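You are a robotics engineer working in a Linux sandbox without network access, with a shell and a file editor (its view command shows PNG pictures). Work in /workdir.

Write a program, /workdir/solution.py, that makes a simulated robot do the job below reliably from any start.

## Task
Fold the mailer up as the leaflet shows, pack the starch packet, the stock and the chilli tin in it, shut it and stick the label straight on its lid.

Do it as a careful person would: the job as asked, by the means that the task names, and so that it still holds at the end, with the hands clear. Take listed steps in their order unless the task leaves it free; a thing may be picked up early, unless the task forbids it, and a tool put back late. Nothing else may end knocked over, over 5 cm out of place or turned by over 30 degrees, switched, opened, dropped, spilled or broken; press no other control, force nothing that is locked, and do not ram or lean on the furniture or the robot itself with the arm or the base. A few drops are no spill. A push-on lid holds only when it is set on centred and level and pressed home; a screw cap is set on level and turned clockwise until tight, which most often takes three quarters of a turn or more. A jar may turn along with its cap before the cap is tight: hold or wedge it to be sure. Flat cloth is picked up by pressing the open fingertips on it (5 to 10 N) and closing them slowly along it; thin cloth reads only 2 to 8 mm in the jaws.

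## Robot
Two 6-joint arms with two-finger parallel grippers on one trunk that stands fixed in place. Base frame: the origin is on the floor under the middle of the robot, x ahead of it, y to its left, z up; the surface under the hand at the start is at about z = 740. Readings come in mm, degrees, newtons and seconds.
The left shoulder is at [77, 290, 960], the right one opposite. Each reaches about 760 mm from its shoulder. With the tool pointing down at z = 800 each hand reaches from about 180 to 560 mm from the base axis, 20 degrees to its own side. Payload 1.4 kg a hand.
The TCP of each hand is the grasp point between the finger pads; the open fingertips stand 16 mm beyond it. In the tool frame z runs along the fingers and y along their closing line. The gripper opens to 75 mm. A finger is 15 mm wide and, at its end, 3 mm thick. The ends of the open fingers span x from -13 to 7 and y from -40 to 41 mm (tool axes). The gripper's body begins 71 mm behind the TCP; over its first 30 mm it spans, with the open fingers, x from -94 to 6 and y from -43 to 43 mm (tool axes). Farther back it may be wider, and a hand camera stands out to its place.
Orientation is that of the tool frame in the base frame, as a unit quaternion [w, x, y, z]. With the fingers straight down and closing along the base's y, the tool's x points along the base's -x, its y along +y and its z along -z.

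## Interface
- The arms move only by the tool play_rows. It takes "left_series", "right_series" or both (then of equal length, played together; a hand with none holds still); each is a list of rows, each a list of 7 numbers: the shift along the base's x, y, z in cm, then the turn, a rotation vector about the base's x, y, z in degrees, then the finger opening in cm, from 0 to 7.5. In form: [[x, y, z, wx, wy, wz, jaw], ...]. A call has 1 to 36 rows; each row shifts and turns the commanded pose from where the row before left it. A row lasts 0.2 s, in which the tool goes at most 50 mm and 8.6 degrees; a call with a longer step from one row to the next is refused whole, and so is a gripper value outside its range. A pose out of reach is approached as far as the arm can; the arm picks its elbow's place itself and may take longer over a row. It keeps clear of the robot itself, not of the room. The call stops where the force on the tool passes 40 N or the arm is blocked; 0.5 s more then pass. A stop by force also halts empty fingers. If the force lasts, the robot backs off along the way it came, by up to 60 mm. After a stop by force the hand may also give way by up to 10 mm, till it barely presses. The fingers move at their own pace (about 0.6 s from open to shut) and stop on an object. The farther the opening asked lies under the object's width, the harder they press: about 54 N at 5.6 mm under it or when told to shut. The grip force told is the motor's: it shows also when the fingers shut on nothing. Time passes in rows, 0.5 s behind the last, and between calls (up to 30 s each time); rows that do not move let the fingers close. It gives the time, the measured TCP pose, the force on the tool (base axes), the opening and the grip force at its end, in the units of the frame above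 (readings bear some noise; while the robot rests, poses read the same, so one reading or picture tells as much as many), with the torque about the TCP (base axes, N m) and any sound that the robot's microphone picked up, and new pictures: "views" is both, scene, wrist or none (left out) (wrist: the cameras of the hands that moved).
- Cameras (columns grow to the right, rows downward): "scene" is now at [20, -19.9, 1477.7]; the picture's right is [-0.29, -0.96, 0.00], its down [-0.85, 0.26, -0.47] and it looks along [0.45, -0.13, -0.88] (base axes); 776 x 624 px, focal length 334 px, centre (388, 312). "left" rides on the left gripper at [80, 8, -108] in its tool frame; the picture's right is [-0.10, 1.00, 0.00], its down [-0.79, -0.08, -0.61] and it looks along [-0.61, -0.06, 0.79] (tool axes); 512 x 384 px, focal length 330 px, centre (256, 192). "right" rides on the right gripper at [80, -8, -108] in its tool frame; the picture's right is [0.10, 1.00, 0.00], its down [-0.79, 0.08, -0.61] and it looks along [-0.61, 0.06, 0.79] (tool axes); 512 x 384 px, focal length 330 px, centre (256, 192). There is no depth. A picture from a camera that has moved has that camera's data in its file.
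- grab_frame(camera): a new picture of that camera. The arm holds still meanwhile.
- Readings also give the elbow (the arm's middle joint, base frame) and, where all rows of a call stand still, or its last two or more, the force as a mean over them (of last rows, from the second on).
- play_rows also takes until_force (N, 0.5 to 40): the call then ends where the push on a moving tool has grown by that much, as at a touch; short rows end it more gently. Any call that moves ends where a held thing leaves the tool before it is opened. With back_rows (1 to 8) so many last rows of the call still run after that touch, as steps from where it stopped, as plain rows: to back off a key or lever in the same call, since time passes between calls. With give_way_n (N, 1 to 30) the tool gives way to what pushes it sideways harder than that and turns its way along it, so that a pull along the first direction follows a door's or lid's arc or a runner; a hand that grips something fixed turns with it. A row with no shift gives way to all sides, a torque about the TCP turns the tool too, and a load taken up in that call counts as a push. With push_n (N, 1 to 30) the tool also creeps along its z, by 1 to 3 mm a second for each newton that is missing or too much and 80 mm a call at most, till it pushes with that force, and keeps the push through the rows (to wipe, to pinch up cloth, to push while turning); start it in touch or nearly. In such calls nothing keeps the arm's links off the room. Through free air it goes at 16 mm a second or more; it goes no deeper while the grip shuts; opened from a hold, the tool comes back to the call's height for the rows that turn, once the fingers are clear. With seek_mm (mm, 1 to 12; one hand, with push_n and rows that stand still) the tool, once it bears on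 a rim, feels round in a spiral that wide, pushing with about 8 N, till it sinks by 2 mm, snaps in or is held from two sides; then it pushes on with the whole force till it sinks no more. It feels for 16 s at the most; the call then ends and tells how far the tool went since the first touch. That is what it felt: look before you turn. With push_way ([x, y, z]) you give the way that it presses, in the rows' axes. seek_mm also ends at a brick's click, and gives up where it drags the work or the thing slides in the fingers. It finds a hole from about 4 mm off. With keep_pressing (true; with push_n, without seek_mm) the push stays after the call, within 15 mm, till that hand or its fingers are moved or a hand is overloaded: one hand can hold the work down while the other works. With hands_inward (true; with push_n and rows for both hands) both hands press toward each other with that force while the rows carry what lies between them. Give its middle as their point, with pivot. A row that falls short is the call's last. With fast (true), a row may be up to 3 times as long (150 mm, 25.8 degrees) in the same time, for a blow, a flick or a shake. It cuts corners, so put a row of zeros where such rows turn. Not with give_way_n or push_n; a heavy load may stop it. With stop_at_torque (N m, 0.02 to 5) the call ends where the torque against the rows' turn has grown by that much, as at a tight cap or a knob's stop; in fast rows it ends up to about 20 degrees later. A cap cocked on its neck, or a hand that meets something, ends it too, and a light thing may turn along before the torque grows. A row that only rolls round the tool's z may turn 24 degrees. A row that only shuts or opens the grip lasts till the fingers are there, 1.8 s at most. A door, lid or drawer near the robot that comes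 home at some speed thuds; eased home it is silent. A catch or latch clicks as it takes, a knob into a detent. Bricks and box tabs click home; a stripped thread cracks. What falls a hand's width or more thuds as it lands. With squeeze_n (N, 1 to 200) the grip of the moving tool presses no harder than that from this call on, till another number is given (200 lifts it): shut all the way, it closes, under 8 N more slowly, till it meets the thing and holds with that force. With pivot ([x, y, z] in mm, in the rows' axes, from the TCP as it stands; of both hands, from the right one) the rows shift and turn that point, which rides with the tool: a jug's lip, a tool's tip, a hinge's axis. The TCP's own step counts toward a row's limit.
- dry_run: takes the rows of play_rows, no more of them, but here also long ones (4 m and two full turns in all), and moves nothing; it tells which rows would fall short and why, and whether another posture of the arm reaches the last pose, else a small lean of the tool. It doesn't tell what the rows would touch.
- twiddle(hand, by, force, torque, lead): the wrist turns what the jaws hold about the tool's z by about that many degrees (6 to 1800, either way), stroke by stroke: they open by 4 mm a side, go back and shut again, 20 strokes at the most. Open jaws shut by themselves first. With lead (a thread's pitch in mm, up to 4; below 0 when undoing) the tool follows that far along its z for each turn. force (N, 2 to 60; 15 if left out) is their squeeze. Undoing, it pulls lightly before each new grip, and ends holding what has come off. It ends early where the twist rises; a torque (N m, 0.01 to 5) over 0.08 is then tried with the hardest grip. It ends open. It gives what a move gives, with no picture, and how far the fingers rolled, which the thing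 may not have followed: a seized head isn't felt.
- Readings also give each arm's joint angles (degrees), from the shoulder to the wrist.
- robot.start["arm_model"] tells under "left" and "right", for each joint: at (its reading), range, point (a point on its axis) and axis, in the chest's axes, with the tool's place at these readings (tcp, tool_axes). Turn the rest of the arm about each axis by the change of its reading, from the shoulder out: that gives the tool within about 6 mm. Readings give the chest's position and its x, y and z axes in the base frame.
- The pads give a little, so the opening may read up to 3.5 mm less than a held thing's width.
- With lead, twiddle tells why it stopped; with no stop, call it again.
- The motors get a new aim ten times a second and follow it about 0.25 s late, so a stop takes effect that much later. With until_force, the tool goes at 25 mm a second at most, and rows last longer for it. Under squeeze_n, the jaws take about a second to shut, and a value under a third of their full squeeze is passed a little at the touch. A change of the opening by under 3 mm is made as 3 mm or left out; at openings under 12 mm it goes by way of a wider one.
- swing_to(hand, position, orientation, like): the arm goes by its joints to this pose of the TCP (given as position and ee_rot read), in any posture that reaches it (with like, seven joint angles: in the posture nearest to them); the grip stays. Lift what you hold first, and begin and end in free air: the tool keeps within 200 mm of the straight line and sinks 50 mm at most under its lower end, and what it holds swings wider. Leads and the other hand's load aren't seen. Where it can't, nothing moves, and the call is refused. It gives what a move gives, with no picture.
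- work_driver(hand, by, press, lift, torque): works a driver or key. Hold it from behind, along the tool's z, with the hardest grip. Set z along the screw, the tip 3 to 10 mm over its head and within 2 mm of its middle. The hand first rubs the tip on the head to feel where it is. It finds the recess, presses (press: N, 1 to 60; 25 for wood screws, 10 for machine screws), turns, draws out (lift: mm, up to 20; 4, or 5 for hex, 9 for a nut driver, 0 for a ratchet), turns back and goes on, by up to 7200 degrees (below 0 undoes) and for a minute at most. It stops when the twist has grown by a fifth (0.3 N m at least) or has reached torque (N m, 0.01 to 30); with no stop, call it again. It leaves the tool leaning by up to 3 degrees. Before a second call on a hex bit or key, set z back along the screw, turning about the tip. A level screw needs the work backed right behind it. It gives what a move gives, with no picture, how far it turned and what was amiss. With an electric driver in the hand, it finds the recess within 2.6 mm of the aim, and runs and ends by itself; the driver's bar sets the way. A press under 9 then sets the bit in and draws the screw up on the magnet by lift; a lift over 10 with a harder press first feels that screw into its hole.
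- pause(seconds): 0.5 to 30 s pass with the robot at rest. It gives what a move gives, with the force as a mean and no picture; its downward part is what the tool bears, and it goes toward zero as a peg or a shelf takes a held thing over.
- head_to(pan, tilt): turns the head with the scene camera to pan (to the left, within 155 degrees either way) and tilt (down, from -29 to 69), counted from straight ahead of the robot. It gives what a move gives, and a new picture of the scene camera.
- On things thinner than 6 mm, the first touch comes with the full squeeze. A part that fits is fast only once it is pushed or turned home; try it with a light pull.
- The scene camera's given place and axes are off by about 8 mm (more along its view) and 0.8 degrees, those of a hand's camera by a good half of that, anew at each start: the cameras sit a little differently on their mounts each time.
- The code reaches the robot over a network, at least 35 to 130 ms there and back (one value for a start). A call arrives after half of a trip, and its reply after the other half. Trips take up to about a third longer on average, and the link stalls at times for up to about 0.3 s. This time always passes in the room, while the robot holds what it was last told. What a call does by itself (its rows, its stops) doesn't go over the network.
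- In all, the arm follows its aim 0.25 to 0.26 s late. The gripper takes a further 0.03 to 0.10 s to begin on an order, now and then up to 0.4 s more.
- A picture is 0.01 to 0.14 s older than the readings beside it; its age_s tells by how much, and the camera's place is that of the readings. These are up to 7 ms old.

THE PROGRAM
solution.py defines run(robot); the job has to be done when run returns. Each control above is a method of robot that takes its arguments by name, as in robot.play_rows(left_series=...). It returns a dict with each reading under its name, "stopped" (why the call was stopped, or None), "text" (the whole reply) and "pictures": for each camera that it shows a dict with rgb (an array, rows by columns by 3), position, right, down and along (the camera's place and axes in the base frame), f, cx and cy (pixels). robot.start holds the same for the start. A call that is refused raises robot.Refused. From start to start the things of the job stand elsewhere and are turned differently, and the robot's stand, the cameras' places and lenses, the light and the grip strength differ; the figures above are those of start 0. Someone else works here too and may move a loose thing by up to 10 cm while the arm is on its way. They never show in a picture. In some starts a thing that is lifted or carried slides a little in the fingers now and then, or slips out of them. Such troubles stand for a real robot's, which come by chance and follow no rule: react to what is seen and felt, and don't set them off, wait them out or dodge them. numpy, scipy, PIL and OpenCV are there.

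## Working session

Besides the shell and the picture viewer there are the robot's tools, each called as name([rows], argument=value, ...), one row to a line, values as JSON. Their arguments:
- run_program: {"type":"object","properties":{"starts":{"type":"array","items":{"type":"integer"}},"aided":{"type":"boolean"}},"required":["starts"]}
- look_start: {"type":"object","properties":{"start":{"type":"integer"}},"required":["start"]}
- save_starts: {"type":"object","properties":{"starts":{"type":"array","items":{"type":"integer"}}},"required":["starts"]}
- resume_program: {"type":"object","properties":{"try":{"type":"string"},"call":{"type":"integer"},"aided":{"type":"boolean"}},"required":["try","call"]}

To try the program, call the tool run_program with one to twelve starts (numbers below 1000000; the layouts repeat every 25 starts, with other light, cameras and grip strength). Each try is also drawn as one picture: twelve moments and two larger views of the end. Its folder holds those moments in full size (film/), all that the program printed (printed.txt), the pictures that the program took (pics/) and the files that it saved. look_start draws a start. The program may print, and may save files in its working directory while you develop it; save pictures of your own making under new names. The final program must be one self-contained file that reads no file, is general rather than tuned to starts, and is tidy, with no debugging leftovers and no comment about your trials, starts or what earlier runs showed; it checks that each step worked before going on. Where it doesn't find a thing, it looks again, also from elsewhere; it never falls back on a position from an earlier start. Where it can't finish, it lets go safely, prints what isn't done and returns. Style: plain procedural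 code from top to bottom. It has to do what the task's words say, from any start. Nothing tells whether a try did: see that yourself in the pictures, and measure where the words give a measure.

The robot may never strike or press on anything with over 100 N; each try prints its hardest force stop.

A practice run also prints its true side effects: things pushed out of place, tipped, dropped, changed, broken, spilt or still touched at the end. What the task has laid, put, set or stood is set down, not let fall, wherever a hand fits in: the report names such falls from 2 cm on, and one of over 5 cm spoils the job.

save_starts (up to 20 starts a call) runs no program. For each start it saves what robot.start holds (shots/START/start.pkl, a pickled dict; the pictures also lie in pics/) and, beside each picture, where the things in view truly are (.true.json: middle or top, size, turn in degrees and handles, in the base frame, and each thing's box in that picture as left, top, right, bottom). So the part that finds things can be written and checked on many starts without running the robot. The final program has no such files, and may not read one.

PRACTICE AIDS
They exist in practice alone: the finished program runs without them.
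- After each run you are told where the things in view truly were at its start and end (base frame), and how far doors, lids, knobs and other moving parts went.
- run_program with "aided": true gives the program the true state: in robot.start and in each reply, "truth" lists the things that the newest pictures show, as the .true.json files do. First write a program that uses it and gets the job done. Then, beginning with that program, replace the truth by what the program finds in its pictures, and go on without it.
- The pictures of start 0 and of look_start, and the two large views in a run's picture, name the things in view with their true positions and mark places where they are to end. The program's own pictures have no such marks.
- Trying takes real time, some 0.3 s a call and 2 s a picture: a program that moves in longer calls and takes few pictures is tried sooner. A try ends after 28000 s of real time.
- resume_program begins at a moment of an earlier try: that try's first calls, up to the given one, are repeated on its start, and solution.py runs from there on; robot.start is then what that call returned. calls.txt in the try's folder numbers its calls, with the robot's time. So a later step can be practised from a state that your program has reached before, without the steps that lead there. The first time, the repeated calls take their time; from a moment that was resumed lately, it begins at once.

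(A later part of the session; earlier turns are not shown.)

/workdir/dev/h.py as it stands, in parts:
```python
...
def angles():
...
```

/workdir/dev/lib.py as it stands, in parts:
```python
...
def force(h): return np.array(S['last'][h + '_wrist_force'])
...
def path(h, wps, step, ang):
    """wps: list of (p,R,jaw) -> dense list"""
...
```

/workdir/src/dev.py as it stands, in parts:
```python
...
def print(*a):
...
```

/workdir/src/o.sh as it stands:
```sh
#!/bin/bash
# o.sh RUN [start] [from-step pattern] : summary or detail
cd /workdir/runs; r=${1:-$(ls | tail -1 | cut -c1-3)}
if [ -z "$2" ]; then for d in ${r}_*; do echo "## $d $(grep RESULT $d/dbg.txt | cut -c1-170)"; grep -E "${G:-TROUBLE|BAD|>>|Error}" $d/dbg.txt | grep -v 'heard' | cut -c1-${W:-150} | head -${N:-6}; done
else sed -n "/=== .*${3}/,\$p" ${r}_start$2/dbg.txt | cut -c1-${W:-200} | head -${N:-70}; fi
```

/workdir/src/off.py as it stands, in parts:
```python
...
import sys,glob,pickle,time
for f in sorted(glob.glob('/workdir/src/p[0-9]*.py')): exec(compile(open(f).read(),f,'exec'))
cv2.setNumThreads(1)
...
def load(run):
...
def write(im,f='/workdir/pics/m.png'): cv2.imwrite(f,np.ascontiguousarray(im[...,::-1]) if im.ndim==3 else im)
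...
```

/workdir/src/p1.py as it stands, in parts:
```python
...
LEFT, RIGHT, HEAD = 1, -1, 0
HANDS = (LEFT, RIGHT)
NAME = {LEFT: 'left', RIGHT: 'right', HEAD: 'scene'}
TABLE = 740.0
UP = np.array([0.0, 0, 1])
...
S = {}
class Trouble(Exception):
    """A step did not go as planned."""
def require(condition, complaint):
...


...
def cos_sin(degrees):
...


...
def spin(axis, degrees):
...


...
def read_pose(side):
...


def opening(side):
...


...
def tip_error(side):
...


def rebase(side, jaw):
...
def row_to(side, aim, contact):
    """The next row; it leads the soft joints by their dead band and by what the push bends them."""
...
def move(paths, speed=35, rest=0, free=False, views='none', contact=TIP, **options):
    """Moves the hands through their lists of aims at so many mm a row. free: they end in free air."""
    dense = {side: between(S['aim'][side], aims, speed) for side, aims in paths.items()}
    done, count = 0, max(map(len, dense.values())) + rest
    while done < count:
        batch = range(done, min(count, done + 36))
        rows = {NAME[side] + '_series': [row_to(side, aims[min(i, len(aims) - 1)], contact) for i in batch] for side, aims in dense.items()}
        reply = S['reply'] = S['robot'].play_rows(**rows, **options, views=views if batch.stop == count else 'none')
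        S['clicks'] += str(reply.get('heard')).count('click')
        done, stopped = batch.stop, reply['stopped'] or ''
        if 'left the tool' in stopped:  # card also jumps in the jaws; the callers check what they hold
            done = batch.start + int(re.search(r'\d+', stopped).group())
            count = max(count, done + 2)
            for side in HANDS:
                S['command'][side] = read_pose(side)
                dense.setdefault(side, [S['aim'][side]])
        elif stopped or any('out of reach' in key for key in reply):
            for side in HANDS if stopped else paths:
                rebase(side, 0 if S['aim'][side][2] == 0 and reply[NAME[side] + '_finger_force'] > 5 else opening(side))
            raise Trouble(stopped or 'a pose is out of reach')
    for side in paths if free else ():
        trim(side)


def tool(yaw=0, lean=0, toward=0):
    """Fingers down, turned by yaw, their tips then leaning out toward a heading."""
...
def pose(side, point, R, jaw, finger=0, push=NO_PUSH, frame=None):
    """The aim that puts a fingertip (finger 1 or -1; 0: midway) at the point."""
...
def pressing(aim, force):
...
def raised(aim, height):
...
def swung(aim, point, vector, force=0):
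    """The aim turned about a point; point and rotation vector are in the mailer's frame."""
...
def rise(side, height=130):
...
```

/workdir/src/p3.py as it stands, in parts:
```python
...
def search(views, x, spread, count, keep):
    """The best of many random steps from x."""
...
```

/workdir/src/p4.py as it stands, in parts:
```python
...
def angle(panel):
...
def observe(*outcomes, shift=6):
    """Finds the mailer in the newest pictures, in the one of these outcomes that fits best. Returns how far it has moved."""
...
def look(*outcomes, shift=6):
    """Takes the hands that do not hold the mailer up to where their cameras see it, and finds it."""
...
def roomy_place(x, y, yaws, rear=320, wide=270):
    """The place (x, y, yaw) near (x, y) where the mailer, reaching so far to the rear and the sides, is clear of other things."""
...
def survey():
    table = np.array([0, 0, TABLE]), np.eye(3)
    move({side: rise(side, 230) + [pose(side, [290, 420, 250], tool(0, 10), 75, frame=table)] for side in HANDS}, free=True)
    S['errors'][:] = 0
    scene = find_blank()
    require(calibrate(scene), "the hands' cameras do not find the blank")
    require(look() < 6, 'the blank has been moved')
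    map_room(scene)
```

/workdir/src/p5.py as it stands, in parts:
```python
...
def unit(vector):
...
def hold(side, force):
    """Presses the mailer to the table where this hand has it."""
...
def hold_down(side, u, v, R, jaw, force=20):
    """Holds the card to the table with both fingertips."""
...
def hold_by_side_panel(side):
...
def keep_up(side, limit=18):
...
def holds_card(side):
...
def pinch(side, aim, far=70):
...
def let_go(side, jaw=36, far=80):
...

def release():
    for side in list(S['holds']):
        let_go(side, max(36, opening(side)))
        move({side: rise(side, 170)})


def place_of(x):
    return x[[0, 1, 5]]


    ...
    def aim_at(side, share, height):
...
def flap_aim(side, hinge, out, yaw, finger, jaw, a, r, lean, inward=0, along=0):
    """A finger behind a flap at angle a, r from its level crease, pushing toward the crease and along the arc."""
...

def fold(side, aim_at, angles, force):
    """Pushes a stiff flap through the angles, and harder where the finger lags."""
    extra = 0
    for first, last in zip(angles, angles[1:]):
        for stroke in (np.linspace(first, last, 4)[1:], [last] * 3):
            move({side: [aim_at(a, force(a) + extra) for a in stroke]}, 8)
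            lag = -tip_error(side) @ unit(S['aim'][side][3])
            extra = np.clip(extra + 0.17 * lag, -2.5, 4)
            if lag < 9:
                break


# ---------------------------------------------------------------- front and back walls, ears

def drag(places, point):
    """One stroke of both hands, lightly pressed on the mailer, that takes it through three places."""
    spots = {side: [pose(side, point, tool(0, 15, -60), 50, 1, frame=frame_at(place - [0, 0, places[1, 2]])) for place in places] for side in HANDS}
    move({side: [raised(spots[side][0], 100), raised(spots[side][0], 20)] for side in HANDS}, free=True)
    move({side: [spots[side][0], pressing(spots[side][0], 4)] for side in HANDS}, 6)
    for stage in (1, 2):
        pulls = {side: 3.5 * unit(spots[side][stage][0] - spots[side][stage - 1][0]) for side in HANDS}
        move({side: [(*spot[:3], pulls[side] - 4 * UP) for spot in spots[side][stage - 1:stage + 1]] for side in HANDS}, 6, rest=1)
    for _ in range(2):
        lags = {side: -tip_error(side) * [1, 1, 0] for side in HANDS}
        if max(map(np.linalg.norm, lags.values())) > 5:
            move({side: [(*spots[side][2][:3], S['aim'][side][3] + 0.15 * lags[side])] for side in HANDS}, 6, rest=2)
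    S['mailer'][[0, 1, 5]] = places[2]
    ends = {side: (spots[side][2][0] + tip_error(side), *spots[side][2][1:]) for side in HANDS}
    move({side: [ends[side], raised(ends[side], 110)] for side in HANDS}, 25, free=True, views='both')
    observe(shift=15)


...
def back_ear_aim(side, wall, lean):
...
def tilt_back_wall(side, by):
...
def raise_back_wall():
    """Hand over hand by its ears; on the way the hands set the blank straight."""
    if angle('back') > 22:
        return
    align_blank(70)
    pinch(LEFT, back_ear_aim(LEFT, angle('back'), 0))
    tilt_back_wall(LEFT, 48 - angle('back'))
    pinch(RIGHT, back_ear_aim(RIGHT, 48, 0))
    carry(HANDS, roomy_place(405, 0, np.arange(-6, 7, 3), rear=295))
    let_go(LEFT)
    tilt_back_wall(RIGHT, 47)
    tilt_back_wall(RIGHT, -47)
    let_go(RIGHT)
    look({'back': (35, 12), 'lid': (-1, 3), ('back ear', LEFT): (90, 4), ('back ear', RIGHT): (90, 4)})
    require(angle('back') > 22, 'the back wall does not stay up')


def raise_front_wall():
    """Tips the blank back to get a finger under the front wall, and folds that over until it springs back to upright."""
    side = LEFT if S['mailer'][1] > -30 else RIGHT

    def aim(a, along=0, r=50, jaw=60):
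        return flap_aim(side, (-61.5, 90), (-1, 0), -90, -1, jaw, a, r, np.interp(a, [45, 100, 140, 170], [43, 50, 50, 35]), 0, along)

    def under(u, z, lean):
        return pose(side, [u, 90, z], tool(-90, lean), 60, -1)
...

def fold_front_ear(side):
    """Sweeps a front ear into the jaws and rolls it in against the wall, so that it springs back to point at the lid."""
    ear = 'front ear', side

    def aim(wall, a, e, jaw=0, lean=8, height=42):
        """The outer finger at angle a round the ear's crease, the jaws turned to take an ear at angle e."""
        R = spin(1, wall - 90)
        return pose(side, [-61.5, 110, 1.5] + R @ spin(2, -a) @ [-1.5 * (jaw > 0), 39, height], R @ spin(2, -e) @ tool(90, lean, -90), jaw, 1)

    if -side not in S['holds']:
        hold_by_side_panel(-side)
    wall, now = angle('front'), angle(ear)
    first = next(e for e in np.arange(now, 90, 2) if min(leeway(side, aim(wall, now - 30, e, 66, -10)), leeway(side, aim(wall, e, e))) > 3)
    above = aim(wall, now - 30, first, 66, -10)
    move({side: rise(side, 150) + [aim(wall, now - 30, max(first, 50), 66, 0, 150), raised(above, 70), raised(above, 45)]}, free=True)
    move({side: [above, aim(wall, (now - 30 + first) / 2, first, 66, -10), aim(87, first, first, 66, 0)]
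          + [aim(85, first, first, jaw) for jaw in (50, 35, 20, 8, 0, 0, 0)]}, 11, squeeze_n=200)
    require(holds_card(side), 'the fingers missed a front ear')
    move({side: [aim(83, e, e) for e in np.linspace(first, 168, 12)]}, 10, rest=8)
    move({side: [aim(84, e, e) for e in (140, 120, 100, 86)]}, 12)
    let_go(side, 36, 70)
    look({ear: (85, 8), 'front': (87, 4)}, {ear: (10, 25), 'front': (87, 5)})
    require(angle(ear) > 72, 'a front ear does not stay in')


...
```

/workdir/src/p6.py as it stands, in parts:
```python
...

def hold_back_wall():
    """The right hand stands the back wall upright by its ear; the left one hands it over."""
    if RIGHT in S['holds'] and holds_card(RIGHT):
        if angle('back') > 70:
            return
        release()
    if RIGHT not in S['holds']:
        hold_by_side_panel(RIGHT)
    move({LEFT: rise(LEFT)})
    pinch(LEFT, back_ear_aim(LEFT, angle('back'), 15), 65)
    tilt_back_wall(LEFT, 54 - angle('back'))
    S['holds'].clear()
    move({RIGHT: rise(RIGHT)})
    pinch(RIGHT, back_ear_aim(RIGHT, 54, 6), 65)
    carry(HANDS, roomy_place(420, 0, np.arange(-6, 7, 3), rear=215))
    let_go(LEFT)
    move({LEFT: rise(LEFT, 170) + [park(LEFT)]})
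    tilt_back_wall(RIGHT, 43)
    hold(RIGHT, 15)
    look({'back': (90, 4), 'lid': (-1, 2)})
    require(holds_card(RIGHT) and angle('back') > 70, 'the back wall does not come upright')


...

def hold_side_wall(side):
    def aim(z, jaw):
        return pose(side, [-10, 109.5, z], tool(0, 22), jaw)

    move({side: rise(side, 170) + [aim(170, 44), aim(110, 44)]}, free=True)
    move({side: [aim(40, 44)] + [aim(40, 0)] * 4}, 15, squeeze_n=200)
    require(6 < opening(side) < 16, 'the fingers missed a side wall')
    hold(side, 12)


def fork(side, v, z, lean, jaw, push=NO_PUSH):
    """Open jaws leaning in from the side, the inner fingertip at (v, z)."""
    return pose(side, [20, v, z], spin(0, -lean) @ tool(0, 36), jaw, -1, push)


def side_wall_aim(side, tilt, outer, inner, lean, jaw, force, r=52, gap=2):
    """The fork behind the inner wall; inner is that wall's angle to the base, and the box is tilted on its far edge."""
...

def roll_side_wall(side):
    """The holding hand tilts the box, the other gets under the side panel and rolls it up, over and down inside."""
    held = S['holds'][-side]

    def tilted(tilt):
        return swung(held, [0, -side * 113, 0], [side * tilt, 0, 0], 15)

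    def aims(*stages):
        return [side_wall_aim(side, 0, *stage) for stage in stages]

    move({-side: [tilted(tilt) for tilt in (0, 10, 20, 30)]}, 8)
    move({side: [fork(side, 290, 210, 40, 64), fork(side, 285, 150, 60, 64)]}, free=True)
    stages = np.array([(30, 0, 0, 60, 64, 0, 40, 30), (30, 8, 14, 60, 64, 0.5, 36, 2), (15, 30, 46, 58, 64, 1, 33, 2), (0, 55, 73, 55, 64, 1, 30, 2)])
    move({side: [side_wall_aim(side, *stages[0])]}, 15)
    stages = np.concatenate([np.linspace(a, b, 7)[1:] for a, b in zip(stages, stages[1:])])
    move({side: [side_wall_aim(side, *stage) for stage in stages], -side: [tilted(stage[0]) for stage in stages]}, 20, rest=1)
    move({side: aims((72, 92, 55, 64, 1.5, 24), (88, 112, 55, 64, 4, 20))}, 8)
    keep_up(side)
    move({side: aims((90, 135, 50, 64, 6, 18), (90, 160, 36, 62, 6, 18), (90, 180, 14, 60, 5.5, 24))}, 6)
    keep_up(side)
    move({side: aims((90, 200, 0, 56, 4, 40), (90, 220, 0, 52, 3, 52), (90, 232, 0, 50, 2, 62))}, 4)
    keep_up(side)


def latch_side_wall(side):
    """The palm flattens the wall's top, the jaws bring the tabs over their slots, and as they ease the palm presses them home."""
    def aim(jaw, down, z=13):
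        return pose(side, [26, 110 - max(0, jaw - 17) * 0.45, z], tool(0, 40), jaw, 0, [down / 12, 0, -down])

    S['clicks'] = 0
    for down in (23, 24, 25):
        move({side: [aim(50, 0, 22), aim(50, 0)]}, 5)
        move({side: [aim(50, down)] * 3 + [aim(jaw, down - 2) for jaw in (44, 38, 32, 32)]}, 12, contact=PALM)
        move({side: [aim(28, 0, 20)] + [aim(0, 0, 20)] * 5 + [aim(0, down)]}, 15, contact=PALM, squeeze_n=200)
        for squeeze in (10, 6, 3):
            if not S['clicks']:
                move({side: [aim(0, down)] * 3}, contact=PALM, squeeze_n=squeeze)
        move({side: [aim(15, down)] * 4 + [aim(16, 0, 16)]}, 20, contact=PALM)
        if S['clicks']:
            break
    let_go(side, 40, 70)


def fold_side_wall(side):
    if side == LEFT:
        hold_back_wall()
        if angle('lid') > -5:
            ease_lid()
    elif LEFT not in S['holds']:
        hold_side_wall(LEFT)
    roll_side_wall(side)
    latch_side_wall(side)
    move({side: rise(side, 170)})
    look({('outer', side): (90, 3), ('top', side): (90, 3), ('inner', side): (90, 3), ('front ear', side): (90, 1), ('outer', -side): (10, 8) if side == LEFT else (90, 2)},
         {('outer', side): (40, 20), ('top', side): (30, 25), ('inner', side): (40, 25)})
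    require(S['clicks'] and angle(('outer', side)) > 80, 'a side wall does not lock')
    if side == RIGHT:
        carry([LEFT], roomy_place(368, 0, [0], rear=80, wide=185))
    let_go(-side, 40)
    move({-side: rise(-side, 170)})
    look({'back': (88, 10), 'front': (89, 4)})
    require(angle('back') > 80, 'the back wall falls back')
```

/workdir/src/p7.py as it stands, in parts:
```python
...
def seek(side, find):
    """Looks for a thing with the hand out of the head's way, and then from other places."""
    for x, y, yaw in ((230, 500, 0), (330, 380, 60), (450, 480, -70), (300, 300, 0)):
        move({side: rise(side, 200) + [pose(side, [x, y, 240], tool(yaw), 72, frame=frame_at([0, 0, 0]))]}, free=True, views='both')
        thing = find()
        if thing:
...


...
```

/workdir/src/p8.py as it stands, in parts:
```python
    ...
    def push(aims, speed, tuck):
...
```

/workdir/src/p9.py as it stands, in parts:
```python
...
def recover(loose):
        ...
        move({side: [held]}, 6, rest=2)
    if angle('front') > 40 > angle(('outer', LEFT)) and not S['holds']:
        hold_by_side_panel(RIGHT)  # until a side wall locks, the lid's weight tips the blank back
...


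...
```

```bash
cd /workdir && grep -h "out of reach" runs/*/dbg.txt | grep ">>" | cut -c1-420 | sort | uniq | awk 'length>190' | head -8; grep -h "out of reach" runs/0[5-8]*/dbg.txt | grep ">>" | wc -l; python3 - <<'E'
import sys; sys.path.insert(0,'/workdir/src')
from off import *
L=load('080_start111')
for l in L:
    for k in l['r']:
        if 'out of reach' in k: print(repr(k),repr(l['r'][k]), l['r']['stopped']); print([x for x in l['r']['text'].splitlines() if 'reach' in x])
E
N=8 W=150 src/o.sh 080 100 "raise the front wall"; N=8 W=150 src/o.sh 080 121 "raise the front wall"; N=10 W=150 src/o.sh 080 105 "raise the front wall"
```

```text
24
'right hand out of reach, approached as far as the arm can' "row 16 (row 16: the arm would meet the robot's body; short by 8.0 mm and 2.0 degrees)" None
["right hand out of reach, approached as far as the arm can: row 16 (row 16: the arm would meet the robot's body; short by 8.0 mm and 2.0 degrees)"]
=== raise the front wall: call 49 t=160.7
#50 raise_front_wall/pinch:732 L[51 112 82]e[-2 0 0]F[-2 1 0]w36 M[0 -2 0]
#51 raise_front_wall/pinch:733 L[82 113 46]e[3 0 1]F[-2 2 1]w2.1 M[0 -2 0]
#52 raise_front_wall/tilt_back_wall:874 L[93 112 36]e[4 -1 1]F[-5 4 2]w2.1 R[-54 -212 180]e[-2 0 0]F[1 -1 0]w50 M[5 -2 0]t20
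#53 raise_front_wall:916 R[-117 -89 81]e[0 0 2]F[1 -1 2]w59 M[5 -2 0]t20
#54 raise_front_wall:917 R[-118 -89 80]e[-37 -1 25]F[1 0 1]w59 M[5 -2 0]t20
   >> right hand out of reach, approached as far as the arm can row 1 (row 1: the arm would meet the robot's body; short by 11.0 mm and 3.0 degrees)
   TROUBLE raise the front wall: a pose is out of reach
=== raise the front wall: call 49 t=160.8
#50 raise_front_wall/pinch:732 R[52 -111 79]e[-1 -2 -4]F[-2 -1 0]w35 M[0 -1 0]
#51 raise_front_wall/pinch:733 L[-48 210 178]e[-1 0 -2]F[-1 -1 -1]w50 R[81 -112 47]e[2 2 2]F[-3 -1 1]w2.0 M[0 4 0]
#52 raise_front_wall/tilt_back_wall:874 L[-53 210 178]e[-1 0 -2]F[-2 0 -2]w50 R[93 -111 38]e[4 2 2]F[-5 -4 2]w2.0 M[5 4 0]t20
#53 raise_front_wall:916 L[-119 88 82]e[0 2 3]F[0 1 2]w59 M[5 4 0]t20
   >> left hand out of reach, approached as far as the arm can row 16 (row 16: the arm would meet the robot's body; short by 4.0 mm and 1.0 degrees)
   TROUBLE raise the front wall: a pose is out of reach
#54 recover/withdraw:750 L[-148 88 133]e[-2 0 -3]F[1 0 -2]w59 M[5 4 0]t20
=== raise the front wall: call 105 t=302.8
#106 raise_front_wall/pinch:732 L[53 110 82]e[2 -2 0]F[-2 2 0]w35 M[1 -1 -1]
#107 raise_front_wall/pinch:733 L[77 111 43]e[-1 1 -2]F[-3 2 0]w2.1 R[-48 -217 180]e[-4 1 0]F[2 0 -1]w50 M[0 2 -1] LBE=90
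#108 raise_front_wall/tilt_back_wall:874 L[106 101 58]e[16 -9 23]F[2 -2 8]w2.1 R[-52 -216 180]e[-4 1 0]F[1 0 0]w50 M[3 1 -1]t16 LO=3
#109 raise_front_wall:916 L[91 109 37]e[1 -1 2]F[-5 5 3]w2.1 R[-113 -94 79]e[2 0 0]F[0 1 1]w59 M[3 1 -1]t16
#110 raise_front_wall:917 R[-81 -96 53]e[-2 -3 -2]F[-1 1 2]w59 M[4 1 -1]t17
#111 raise_front_wall/tilt_back_wall:874 L[73 113 31]e[-4 3 -8]F[8 -5 -1]w2.1 R[-93 -93 53]e[-3 -3 -2]F[0 1 1]w59 M[14 -2 0]t14
#112 raise_front_wall/let_go:740 L[38 114 107]e[-2 3 -5]F[-4 3 -2]w36 R[-98 -92 53]e[-3 -3 -2]F[-1 1 2]w59 M[19 -2 0]t27
#113 raise_front_wall:920 L[-21 65 50]e[-4 7 -5]F[4 -4 0]w44 M[18 -1 0]t25
#114 raise_front_wall:921 L[-26 56 27]e[3 -2 -1]F[3 -3 1]w44 R[-93 -93 53]e[-2 -3 -2]F[0 0 1]w59 M[14 -2 0]t13
```

```bash
cd /workdir
python3 - <<'E'
p=open('src/p1.py').read()
old=p[p.index("    done, count = 0, max(map(len"):p.index("    for side in paths if free else ():")]
new='''    done, count, short_rows = 0, max(map(len, dense.values())) + rest, 0
    while done < count:
        batch, commands, rows = range(done, min(count, done + 36)), [dict(S['command'])], {side: [] for side in dense}
        for i in batch:
            for side, aims in dense.items():
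                rows[side].append(row_to(side, aims[min(i, len(aims) - 1)], contact))
            commands.append(dict(S['command']))
        reply = S['reply'] = S['robot'].play_rows(**{NAME[side] + '_series': rows[side] for side in rows}, **options, views=views if batch.stop == count else 'none')
        S['clicks'] += str(reply.get('heard')).count('click')
        done, stopped = batch.stop, reply['stopped'] or ''
        short = {side: text for side in HANDS for key, text in reply.items() if key.startswith(NAME[side] + ' hand out of reach')}
        if 'left the tool' in stopped:  # card also jumps in the jaws; the callers check what they hold
            done = batch.start + int(re.search(r'\\d+', stopped).group())
            count = max(count, done + 2)
            for side in HANDS:
                S['command'][side] = read_pose(side)
                dense.setdefault(side, [S['aim'][side]])
        elif stopped or short:
            row, lack = (float(re.search(pattern, ' '.join(short.values()) + ' row 0 by 99').group(1)) for pattern in (r'row (\\d+)', r'by (\\d+)'))
            short_rows += 1
            if stopped or lack > 15 or short_rows > 4:
                for side in HANDS if stopped else paths:
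                    rebase(side, 0 if S['aim'][side][2] == 0 and reply[NAME[side] + '_finger_force'] > 5 else opening(side))
                raise Trouble(stopped or 'a pose is out of reach')
            done, S['command'] = batch.start + int(row), commands[int(row)]  # a row that falls a little short only ends the call
            count = max(count, done + (views != 'none' and not reply['pictures']))
            for side in short:
                S['command'][side] = commands[int(row) - 1][side] if S['aim'][side][3].any() else read_pose(side)
'''
p=p.replace(old,new)
open('src/p1.py','w').write(p)

p=open('src/p4.py').read()
p=p.replace("[290, 420, 250]","[290, 395, 250]")
open('src/p4.py','w').write(p)
p=open('src/p7.py').read()
p=p.replace("((230, 500, 0), (330, 380, 60), (450, 480, -70), (300, 300, 0))","((240, 395, 0), (330, 330, 60), (440, 370, -70), (300, 280, 0))")
open('src/p7.py','w').write(p)

p=open('src/p5.py').read()
old=p[p.index("def fold(side, aim_at"):p.index("# ---------------------------------------------------------------- front and back")]
new='''def fold(side, aim_at, angles, force):
    """Pushes a stiff flap through the angles, and harder where the finger lags; the holding hand bears against the push."""
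    held, extra = S['holds'][-side], 0
    for first, last in zip(angles, angles[1:]):
        for stroke in (np.linspace(first, last, 4)[1:], [last] * 3):
            aims = [aim_at(a, force(a) + extra) for a in stroke]
            pushes = [aim[3] * [1, 1, 0] for aim in aims]
            move({side: aims, -side: [(*held[:3], held[3] - unit(push) * min(np.linalg.norm(push), -held[3][2] / 5)) for push in pushes]}, 8)
            lag = -tip_error(side) @ unit(S['aim'][side][3])
            extra = np.clip(extra + 0.17 * lag, -2.5, 4)
            if lag < 9:
                break


'''
p=p.replace(old,new)
p=p.replace("roomy_place(405, 0, np.arange(-6, 7, 3), rear=295)","roomy_place(388, 0, np.arange(-6, 7, 3), rear=268)")
old=p[p.index("def raise_front_wall():"):p.index("def fold_front_ear(side):")]
new='''def front_wall_aim(side, a, along=0, r=None, jaw=60):
    r = r or np.interp(a, [70, 110], [50, 54])
    return flap_aim(side, (-61.5, 82), (-1, 0), -90, -1, jaw, a, r, np.interp(a, [45, 100, 140, 170], [43, 50, 50, 35]), 0, along)


def reach_under_front_wall(side, a):
    def aim(u, z, lean):
        return pose(side, [u, 82, z], tool(-90, lean), 60, -1)

    move({side: rise(side) + [aim(-145, 125, 10), aim(-141, 65, 22)]}, free=True)
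    move({side: [aim(-80 - 50 * cos_sin(a)[0], 50 * cos_sin(a)[1] - 3, 36), front_wall_aim(side, a)]}, 12)


def lift_front_wall(side):
    """Tips the blank back to get a finger under the front wall, presses it flat again, and holds it clear of that wall."""
    def holder(u, tilt=0, force=0):
        return pose(-side, [61.5, 52, 0] + spin(1, tilt) @ [u - 61.5, 0, 3], tool(0, 5), 44, 0, -force * UP)

    def aim(*arguments, **options):
        return front_wall_aim(side, *arguments, **options)

    pinch(-side, back_ear_aim(-side, angle('back'), 35))
    release(side)
    tilt_back_wall(-side, -22)
    reach_under_front_wall(side, 42)
    tilt_back_wall(-side, 6)
    let_go(-side)
    move({-side: rise(-side) + [raised(holder(-20, 40), 50), holder(-20, 40)]}, free=True)
    move({-side: [holder(-20, 30), holder(-20, 18, 1)]}, 6)
    shares = np.linspace(0, 1, 11)[1:]
    move({-side: [holder(-20, 18 * (1 - share), 1 + 13 * share) for share in shares], side: [aim(42, 4.5 * share) for share in shares]}, 10)
    hold(-side, 20)
    fold(side, aim, [42, 52, 66], lambda a: 5.5)
    move({side: [aim(55, 3)] + [aim(46, 1, jaw=jaw) for jaw in (60, 45, 30, 15, 0, 0, 0)], -side: [holder(-20, 0, 20)]}, 16, squeeze_n=200)
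    require(holds_card(side), 'the finger missed the front wall')
    move({-side: [holder(-20), raised(holder(-20), 20), raised(holder(23), 25)], side: [S['aim'][side]]}, 12, free=False, views='both')
    observe({'front': (45, 4)}, shift=10)
    move({-side: [raised(holder(23), 15), holder(23)]}, 5)
    hold(-side, 23)
    move({side: [aim(46, 1, jaw=jaw) for jaw in (15, 30, 45, 60)]})


def raise_front_wall():
    """Folds the front wall over until it springs back to upright."""
    side = LEFT if S['mailer'][1] > -30 else RIGHT

    def aim(a, along=0, r=None):
        return front_wall_aim(side, a, along, r)

    def outcome(wall, width, ears):
        return {'front': (wall, width), 'back': (angle('back') - 3, 4), ('front ear', LEFT): (ears, 10), ('front ear', RIGHT): (ears, 10)}

    if angle('front') > 72:
        return
    release(-side)
    if angle('front') < 33:
        lift_front_wall(side)
    else:
        hold_down(-side, 23, 52, tool(0, 5), 44, 23)
        release(side)
        reach_under_front_wall(side, min(angle('front') - 8, 42))
    fold(side, aim, [46, 65, 85, 105, 125, 140], lambda a: np.interp(a, [46, 65, 140], [3, 6, 8]))
    keep_up(side, 26)
    hold(-side, 10)
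    fold(side, aim, [140, 150, 160, 170], lambda a: 8 + (a - 140) * 0.37)
    move({side: [aim(a, (a - 90) * 0.08) for a in (150, 130, 110, 90)] + [aim(70, 0, 58), aim(60, 0, 105)], -side: [pressing(S['aim'][-side], 20)]}, 10)
    look(outcome(90, 7, -38), outcome(55, 12, -5), outcome(10, 12, 0))
    require(angle('front') > 72, 'the front wall does not stay up')


'''
p=p.replace(old,new)
old=p[p.index("def release():"):p.index("def place_of(x):")]
new='''def release(side):
    """Takes a hand off the mailer, if it is still low."""
    if S['aim'][side][0][2] < TABLE + 100:
        let_go(side, max(36, opening(side)))
        move({side: rise(side, 170)})


'''
p=p.replace(old,new)
p=p.replace("free=False, views='both'","views='both'")
open('src/p5.py','w').write(p)

p=open('src/p6.py').read()
old=p[p.index("def hold_back_wall():"):p.index("    pinch(RIGHT, back_ear_aim(RIGHT, 54, 6), 65)")]
new='''def hold_back_wall():
    """The right hand stands the back wall upright by its ear; the left one hands it over."""
    if RIGHT in S['holds'] and angle('back') > 70:
        return
    if RIGHT not in S['holds']:
        hold_by_side_panel(RIGHT)
    move({LEFT: rise(LEFT, 170)})
    pinch(LEFT, back_ear_aim(LEFT, angle('back'), 15), 65)
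    tilt_back_wall(LEFT, 54 - angle('back'))
    release(RIGHT)
'''
p=p.replace(old,new)
old=p[p.index("def hold_side_wall(side):"):p.index("def fork(")]
new='''def hold_wall(side, point, R, thickness):
    """Pinches an upright wall from above."""
    def aim(z, jaw):
        return pose(side, [*point, z], R, jaw)

    move({side: rise(side, 170) + [aim(170, 44), aim(110, 44)]}, free=True)
    move({side: [aim(42, 44)] + [aim(42, 0)] * 4}, 15, squeeze_n=200)
    require(0.4 * thickness < opening(side) < thickness + 7, 'the fingers missed a wall')
    hold(side, 12)


def hold_side_wall(side):
    hold_wall(side, [-10, 109.5], tool(0, 22), 9)


'''
p=p.replace(old,new)
old=p[p.index("def roll_side_wall(side):"):p.index("def latch_side_wall(side):")]
new='''def lift_side_panel(side):
    """The holding hand tilts the box, and the other gets under the side panel and bends it up."""
    held = S['holds'][-side]

    def tilted(tilt):
        return swung(held, [0, -side * 113, 0], [side * tilt * 1.05, 0, 0], 15 - tilt / 4)

    move({-side: [tilted(tilt) for tilt in (0, 10, 20, 30)]}, 8)
    move({side: rise(side, 170) + [fork(side, 290, 210, 40, 64), fork(side, 285, 150, 60, 64)]}, free=True)
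    stages = np.array([(30, 0, 0, 60, 64, 0, 40, 30), (30, 8, 14, 60, 64, 0.5, 36, 2), (15, 30, 46, 58, 64, 1, 33, 2), (0, 55, 73, 55, 64, 1, 30, 2)])
    move({side: [side_wall_aim(side, *stages[0])]}, 15)
    stages = np.concatenate([np.linspace(a, b, 7)[1:] for a, b in zip(stages, stages[1:])])
    move({side: [side_wall_aim(side, *stage) for stage in stages], -side: [tilted(stage[0]) for stage in stages]}, 20, rest=1)


def crease_left_side():
    """Bends the left side up beforehand, since the back wall's ear is too pliant to tilt the box by."""
    if LEFT not in S['holds']:
        hold_by_side_panel(LEFT)
    release(RIGHT)
    hold_wall(RIGHT, [-65, 55], tool(-90, 4), 2)
    release(LEFT)
    lift_side_panel(LEFT)
    move({LEFT: [side_wall_aim(LEFT, 0, *stage) for stage in ((72, 92, 55, 64, 1.5, 24), (83, 105, 55, 64, 3.5, 22))]}, 8, rest=1)
    move({LEFT: [side_wall_aim(LEFT, 0, *stage) for stage in ((62, 76, 55, 50, 0, 28), (44, 55, 55, 36, 0, 36, 14))] + [fork(LEFT, 270, 115, 50, 36), fork(LEFT, 265, 180, 30, 50)]}, 14)
    look({('outer', LEFT): (42, 8), ('top', LEFT): (5, 4), ('inner', LEFT): (5, 5)}, {('outer', LEFT): (5, 10)}, shift=10)
    require(angle(('outer', LEFT)) > 28, 'the left side does not stay up')


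def roll_side_wall(side):
    """Rolls the side panel up, over and down inside."""
    def aims(*stages):
        return [side_wall_aim(side, 0, *stage) for stage in stages]

    outer = angle(('outer', side))
    if outer < 28:
        lift_side_panel(side)
    else:
        inner = outer + angle(('top', side)) + angle(('inner', side))
        move({side: rise(side, 170) + [fork(side, 275, 180, 30, 40), fork(side, 275, 115, 52, 40)]}, free=True)
        move({side: aims((outer, inner, 55, 40, 0, 36, 18), (outer, inner, 55, 46, 0, 34), (58, max(inner, 74), 55, 64, 0.5, 30))}, 12)
    move({side: aims((72, 92, 55, 64, 1.5, 24), (88, 112, 55, 64, 4, 20))}, 8)
    keep_up(side)
    move({side: aims((90, 135, 50, 64, 6, 18), (90, 160, 36, 62, 6, 18), (90, 180, 14, 60, 5.5, 24))}, 6)
    keep_up(side)
    move({side: aims((90, 200, 0, 56, 4, 40), (90, 220, 0, 52, 3, 52), (90, 232, 0, 50, 2, 62))}, 4)
    keep_up(side)


'''
p=p.replace(old,new)
p=p.replace('''    if side == LEFT:
        hold_back_wall()
''','''    if side == LEFT:
        if angle(('outer', LEFT)) < 28:
            crease_left_side()
        hold_back_wall()
''')
p=p.replace('''    roll_side_wall(side)
    latch_side_wall(side)
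''','''    if angle(('outer', side)) < 78:
        roll_side_wall(side)
    else:
        move({side: rise(side, 170) + [pose(side, [20, 95, 130], tool(0, 36), 50), pose(side, [20, 95, 90], tool(0, 36), 50)]}, free=True)
    latch_side_wall(side)
''')
p=p.replace('''    let_go(-side, 40)
    move({-side: rise(-side, 170)})
''','''    release(-side)
''')
open('src/p6.py','w').write(p)

p=open('src/p9.py').read()
p=p.replace("if angle('front') > 40 > angle(('outer', LEFT)) and not S['holds']:","if angle('back') > 22 and angle(('outer', LEFT)) < 70 and not S['holds']:")
open('src/p9.py','w').write(p)
E
python3 src/build.py override=False tries=2
```

```text
1773 lines
```

```bash
cd /workdir && wc -l src/p*.py solution.py
```

```text
   246 src/p1.py
    63 src/p2.py
   274 src/p3.py
   125 src/p4.py
   299 src/p5.py
   160 src/p6.py
   167 src/p7.py
   260 src/p8.py
    76 src/p9.py
  1773 solution.py
  3443 total
```

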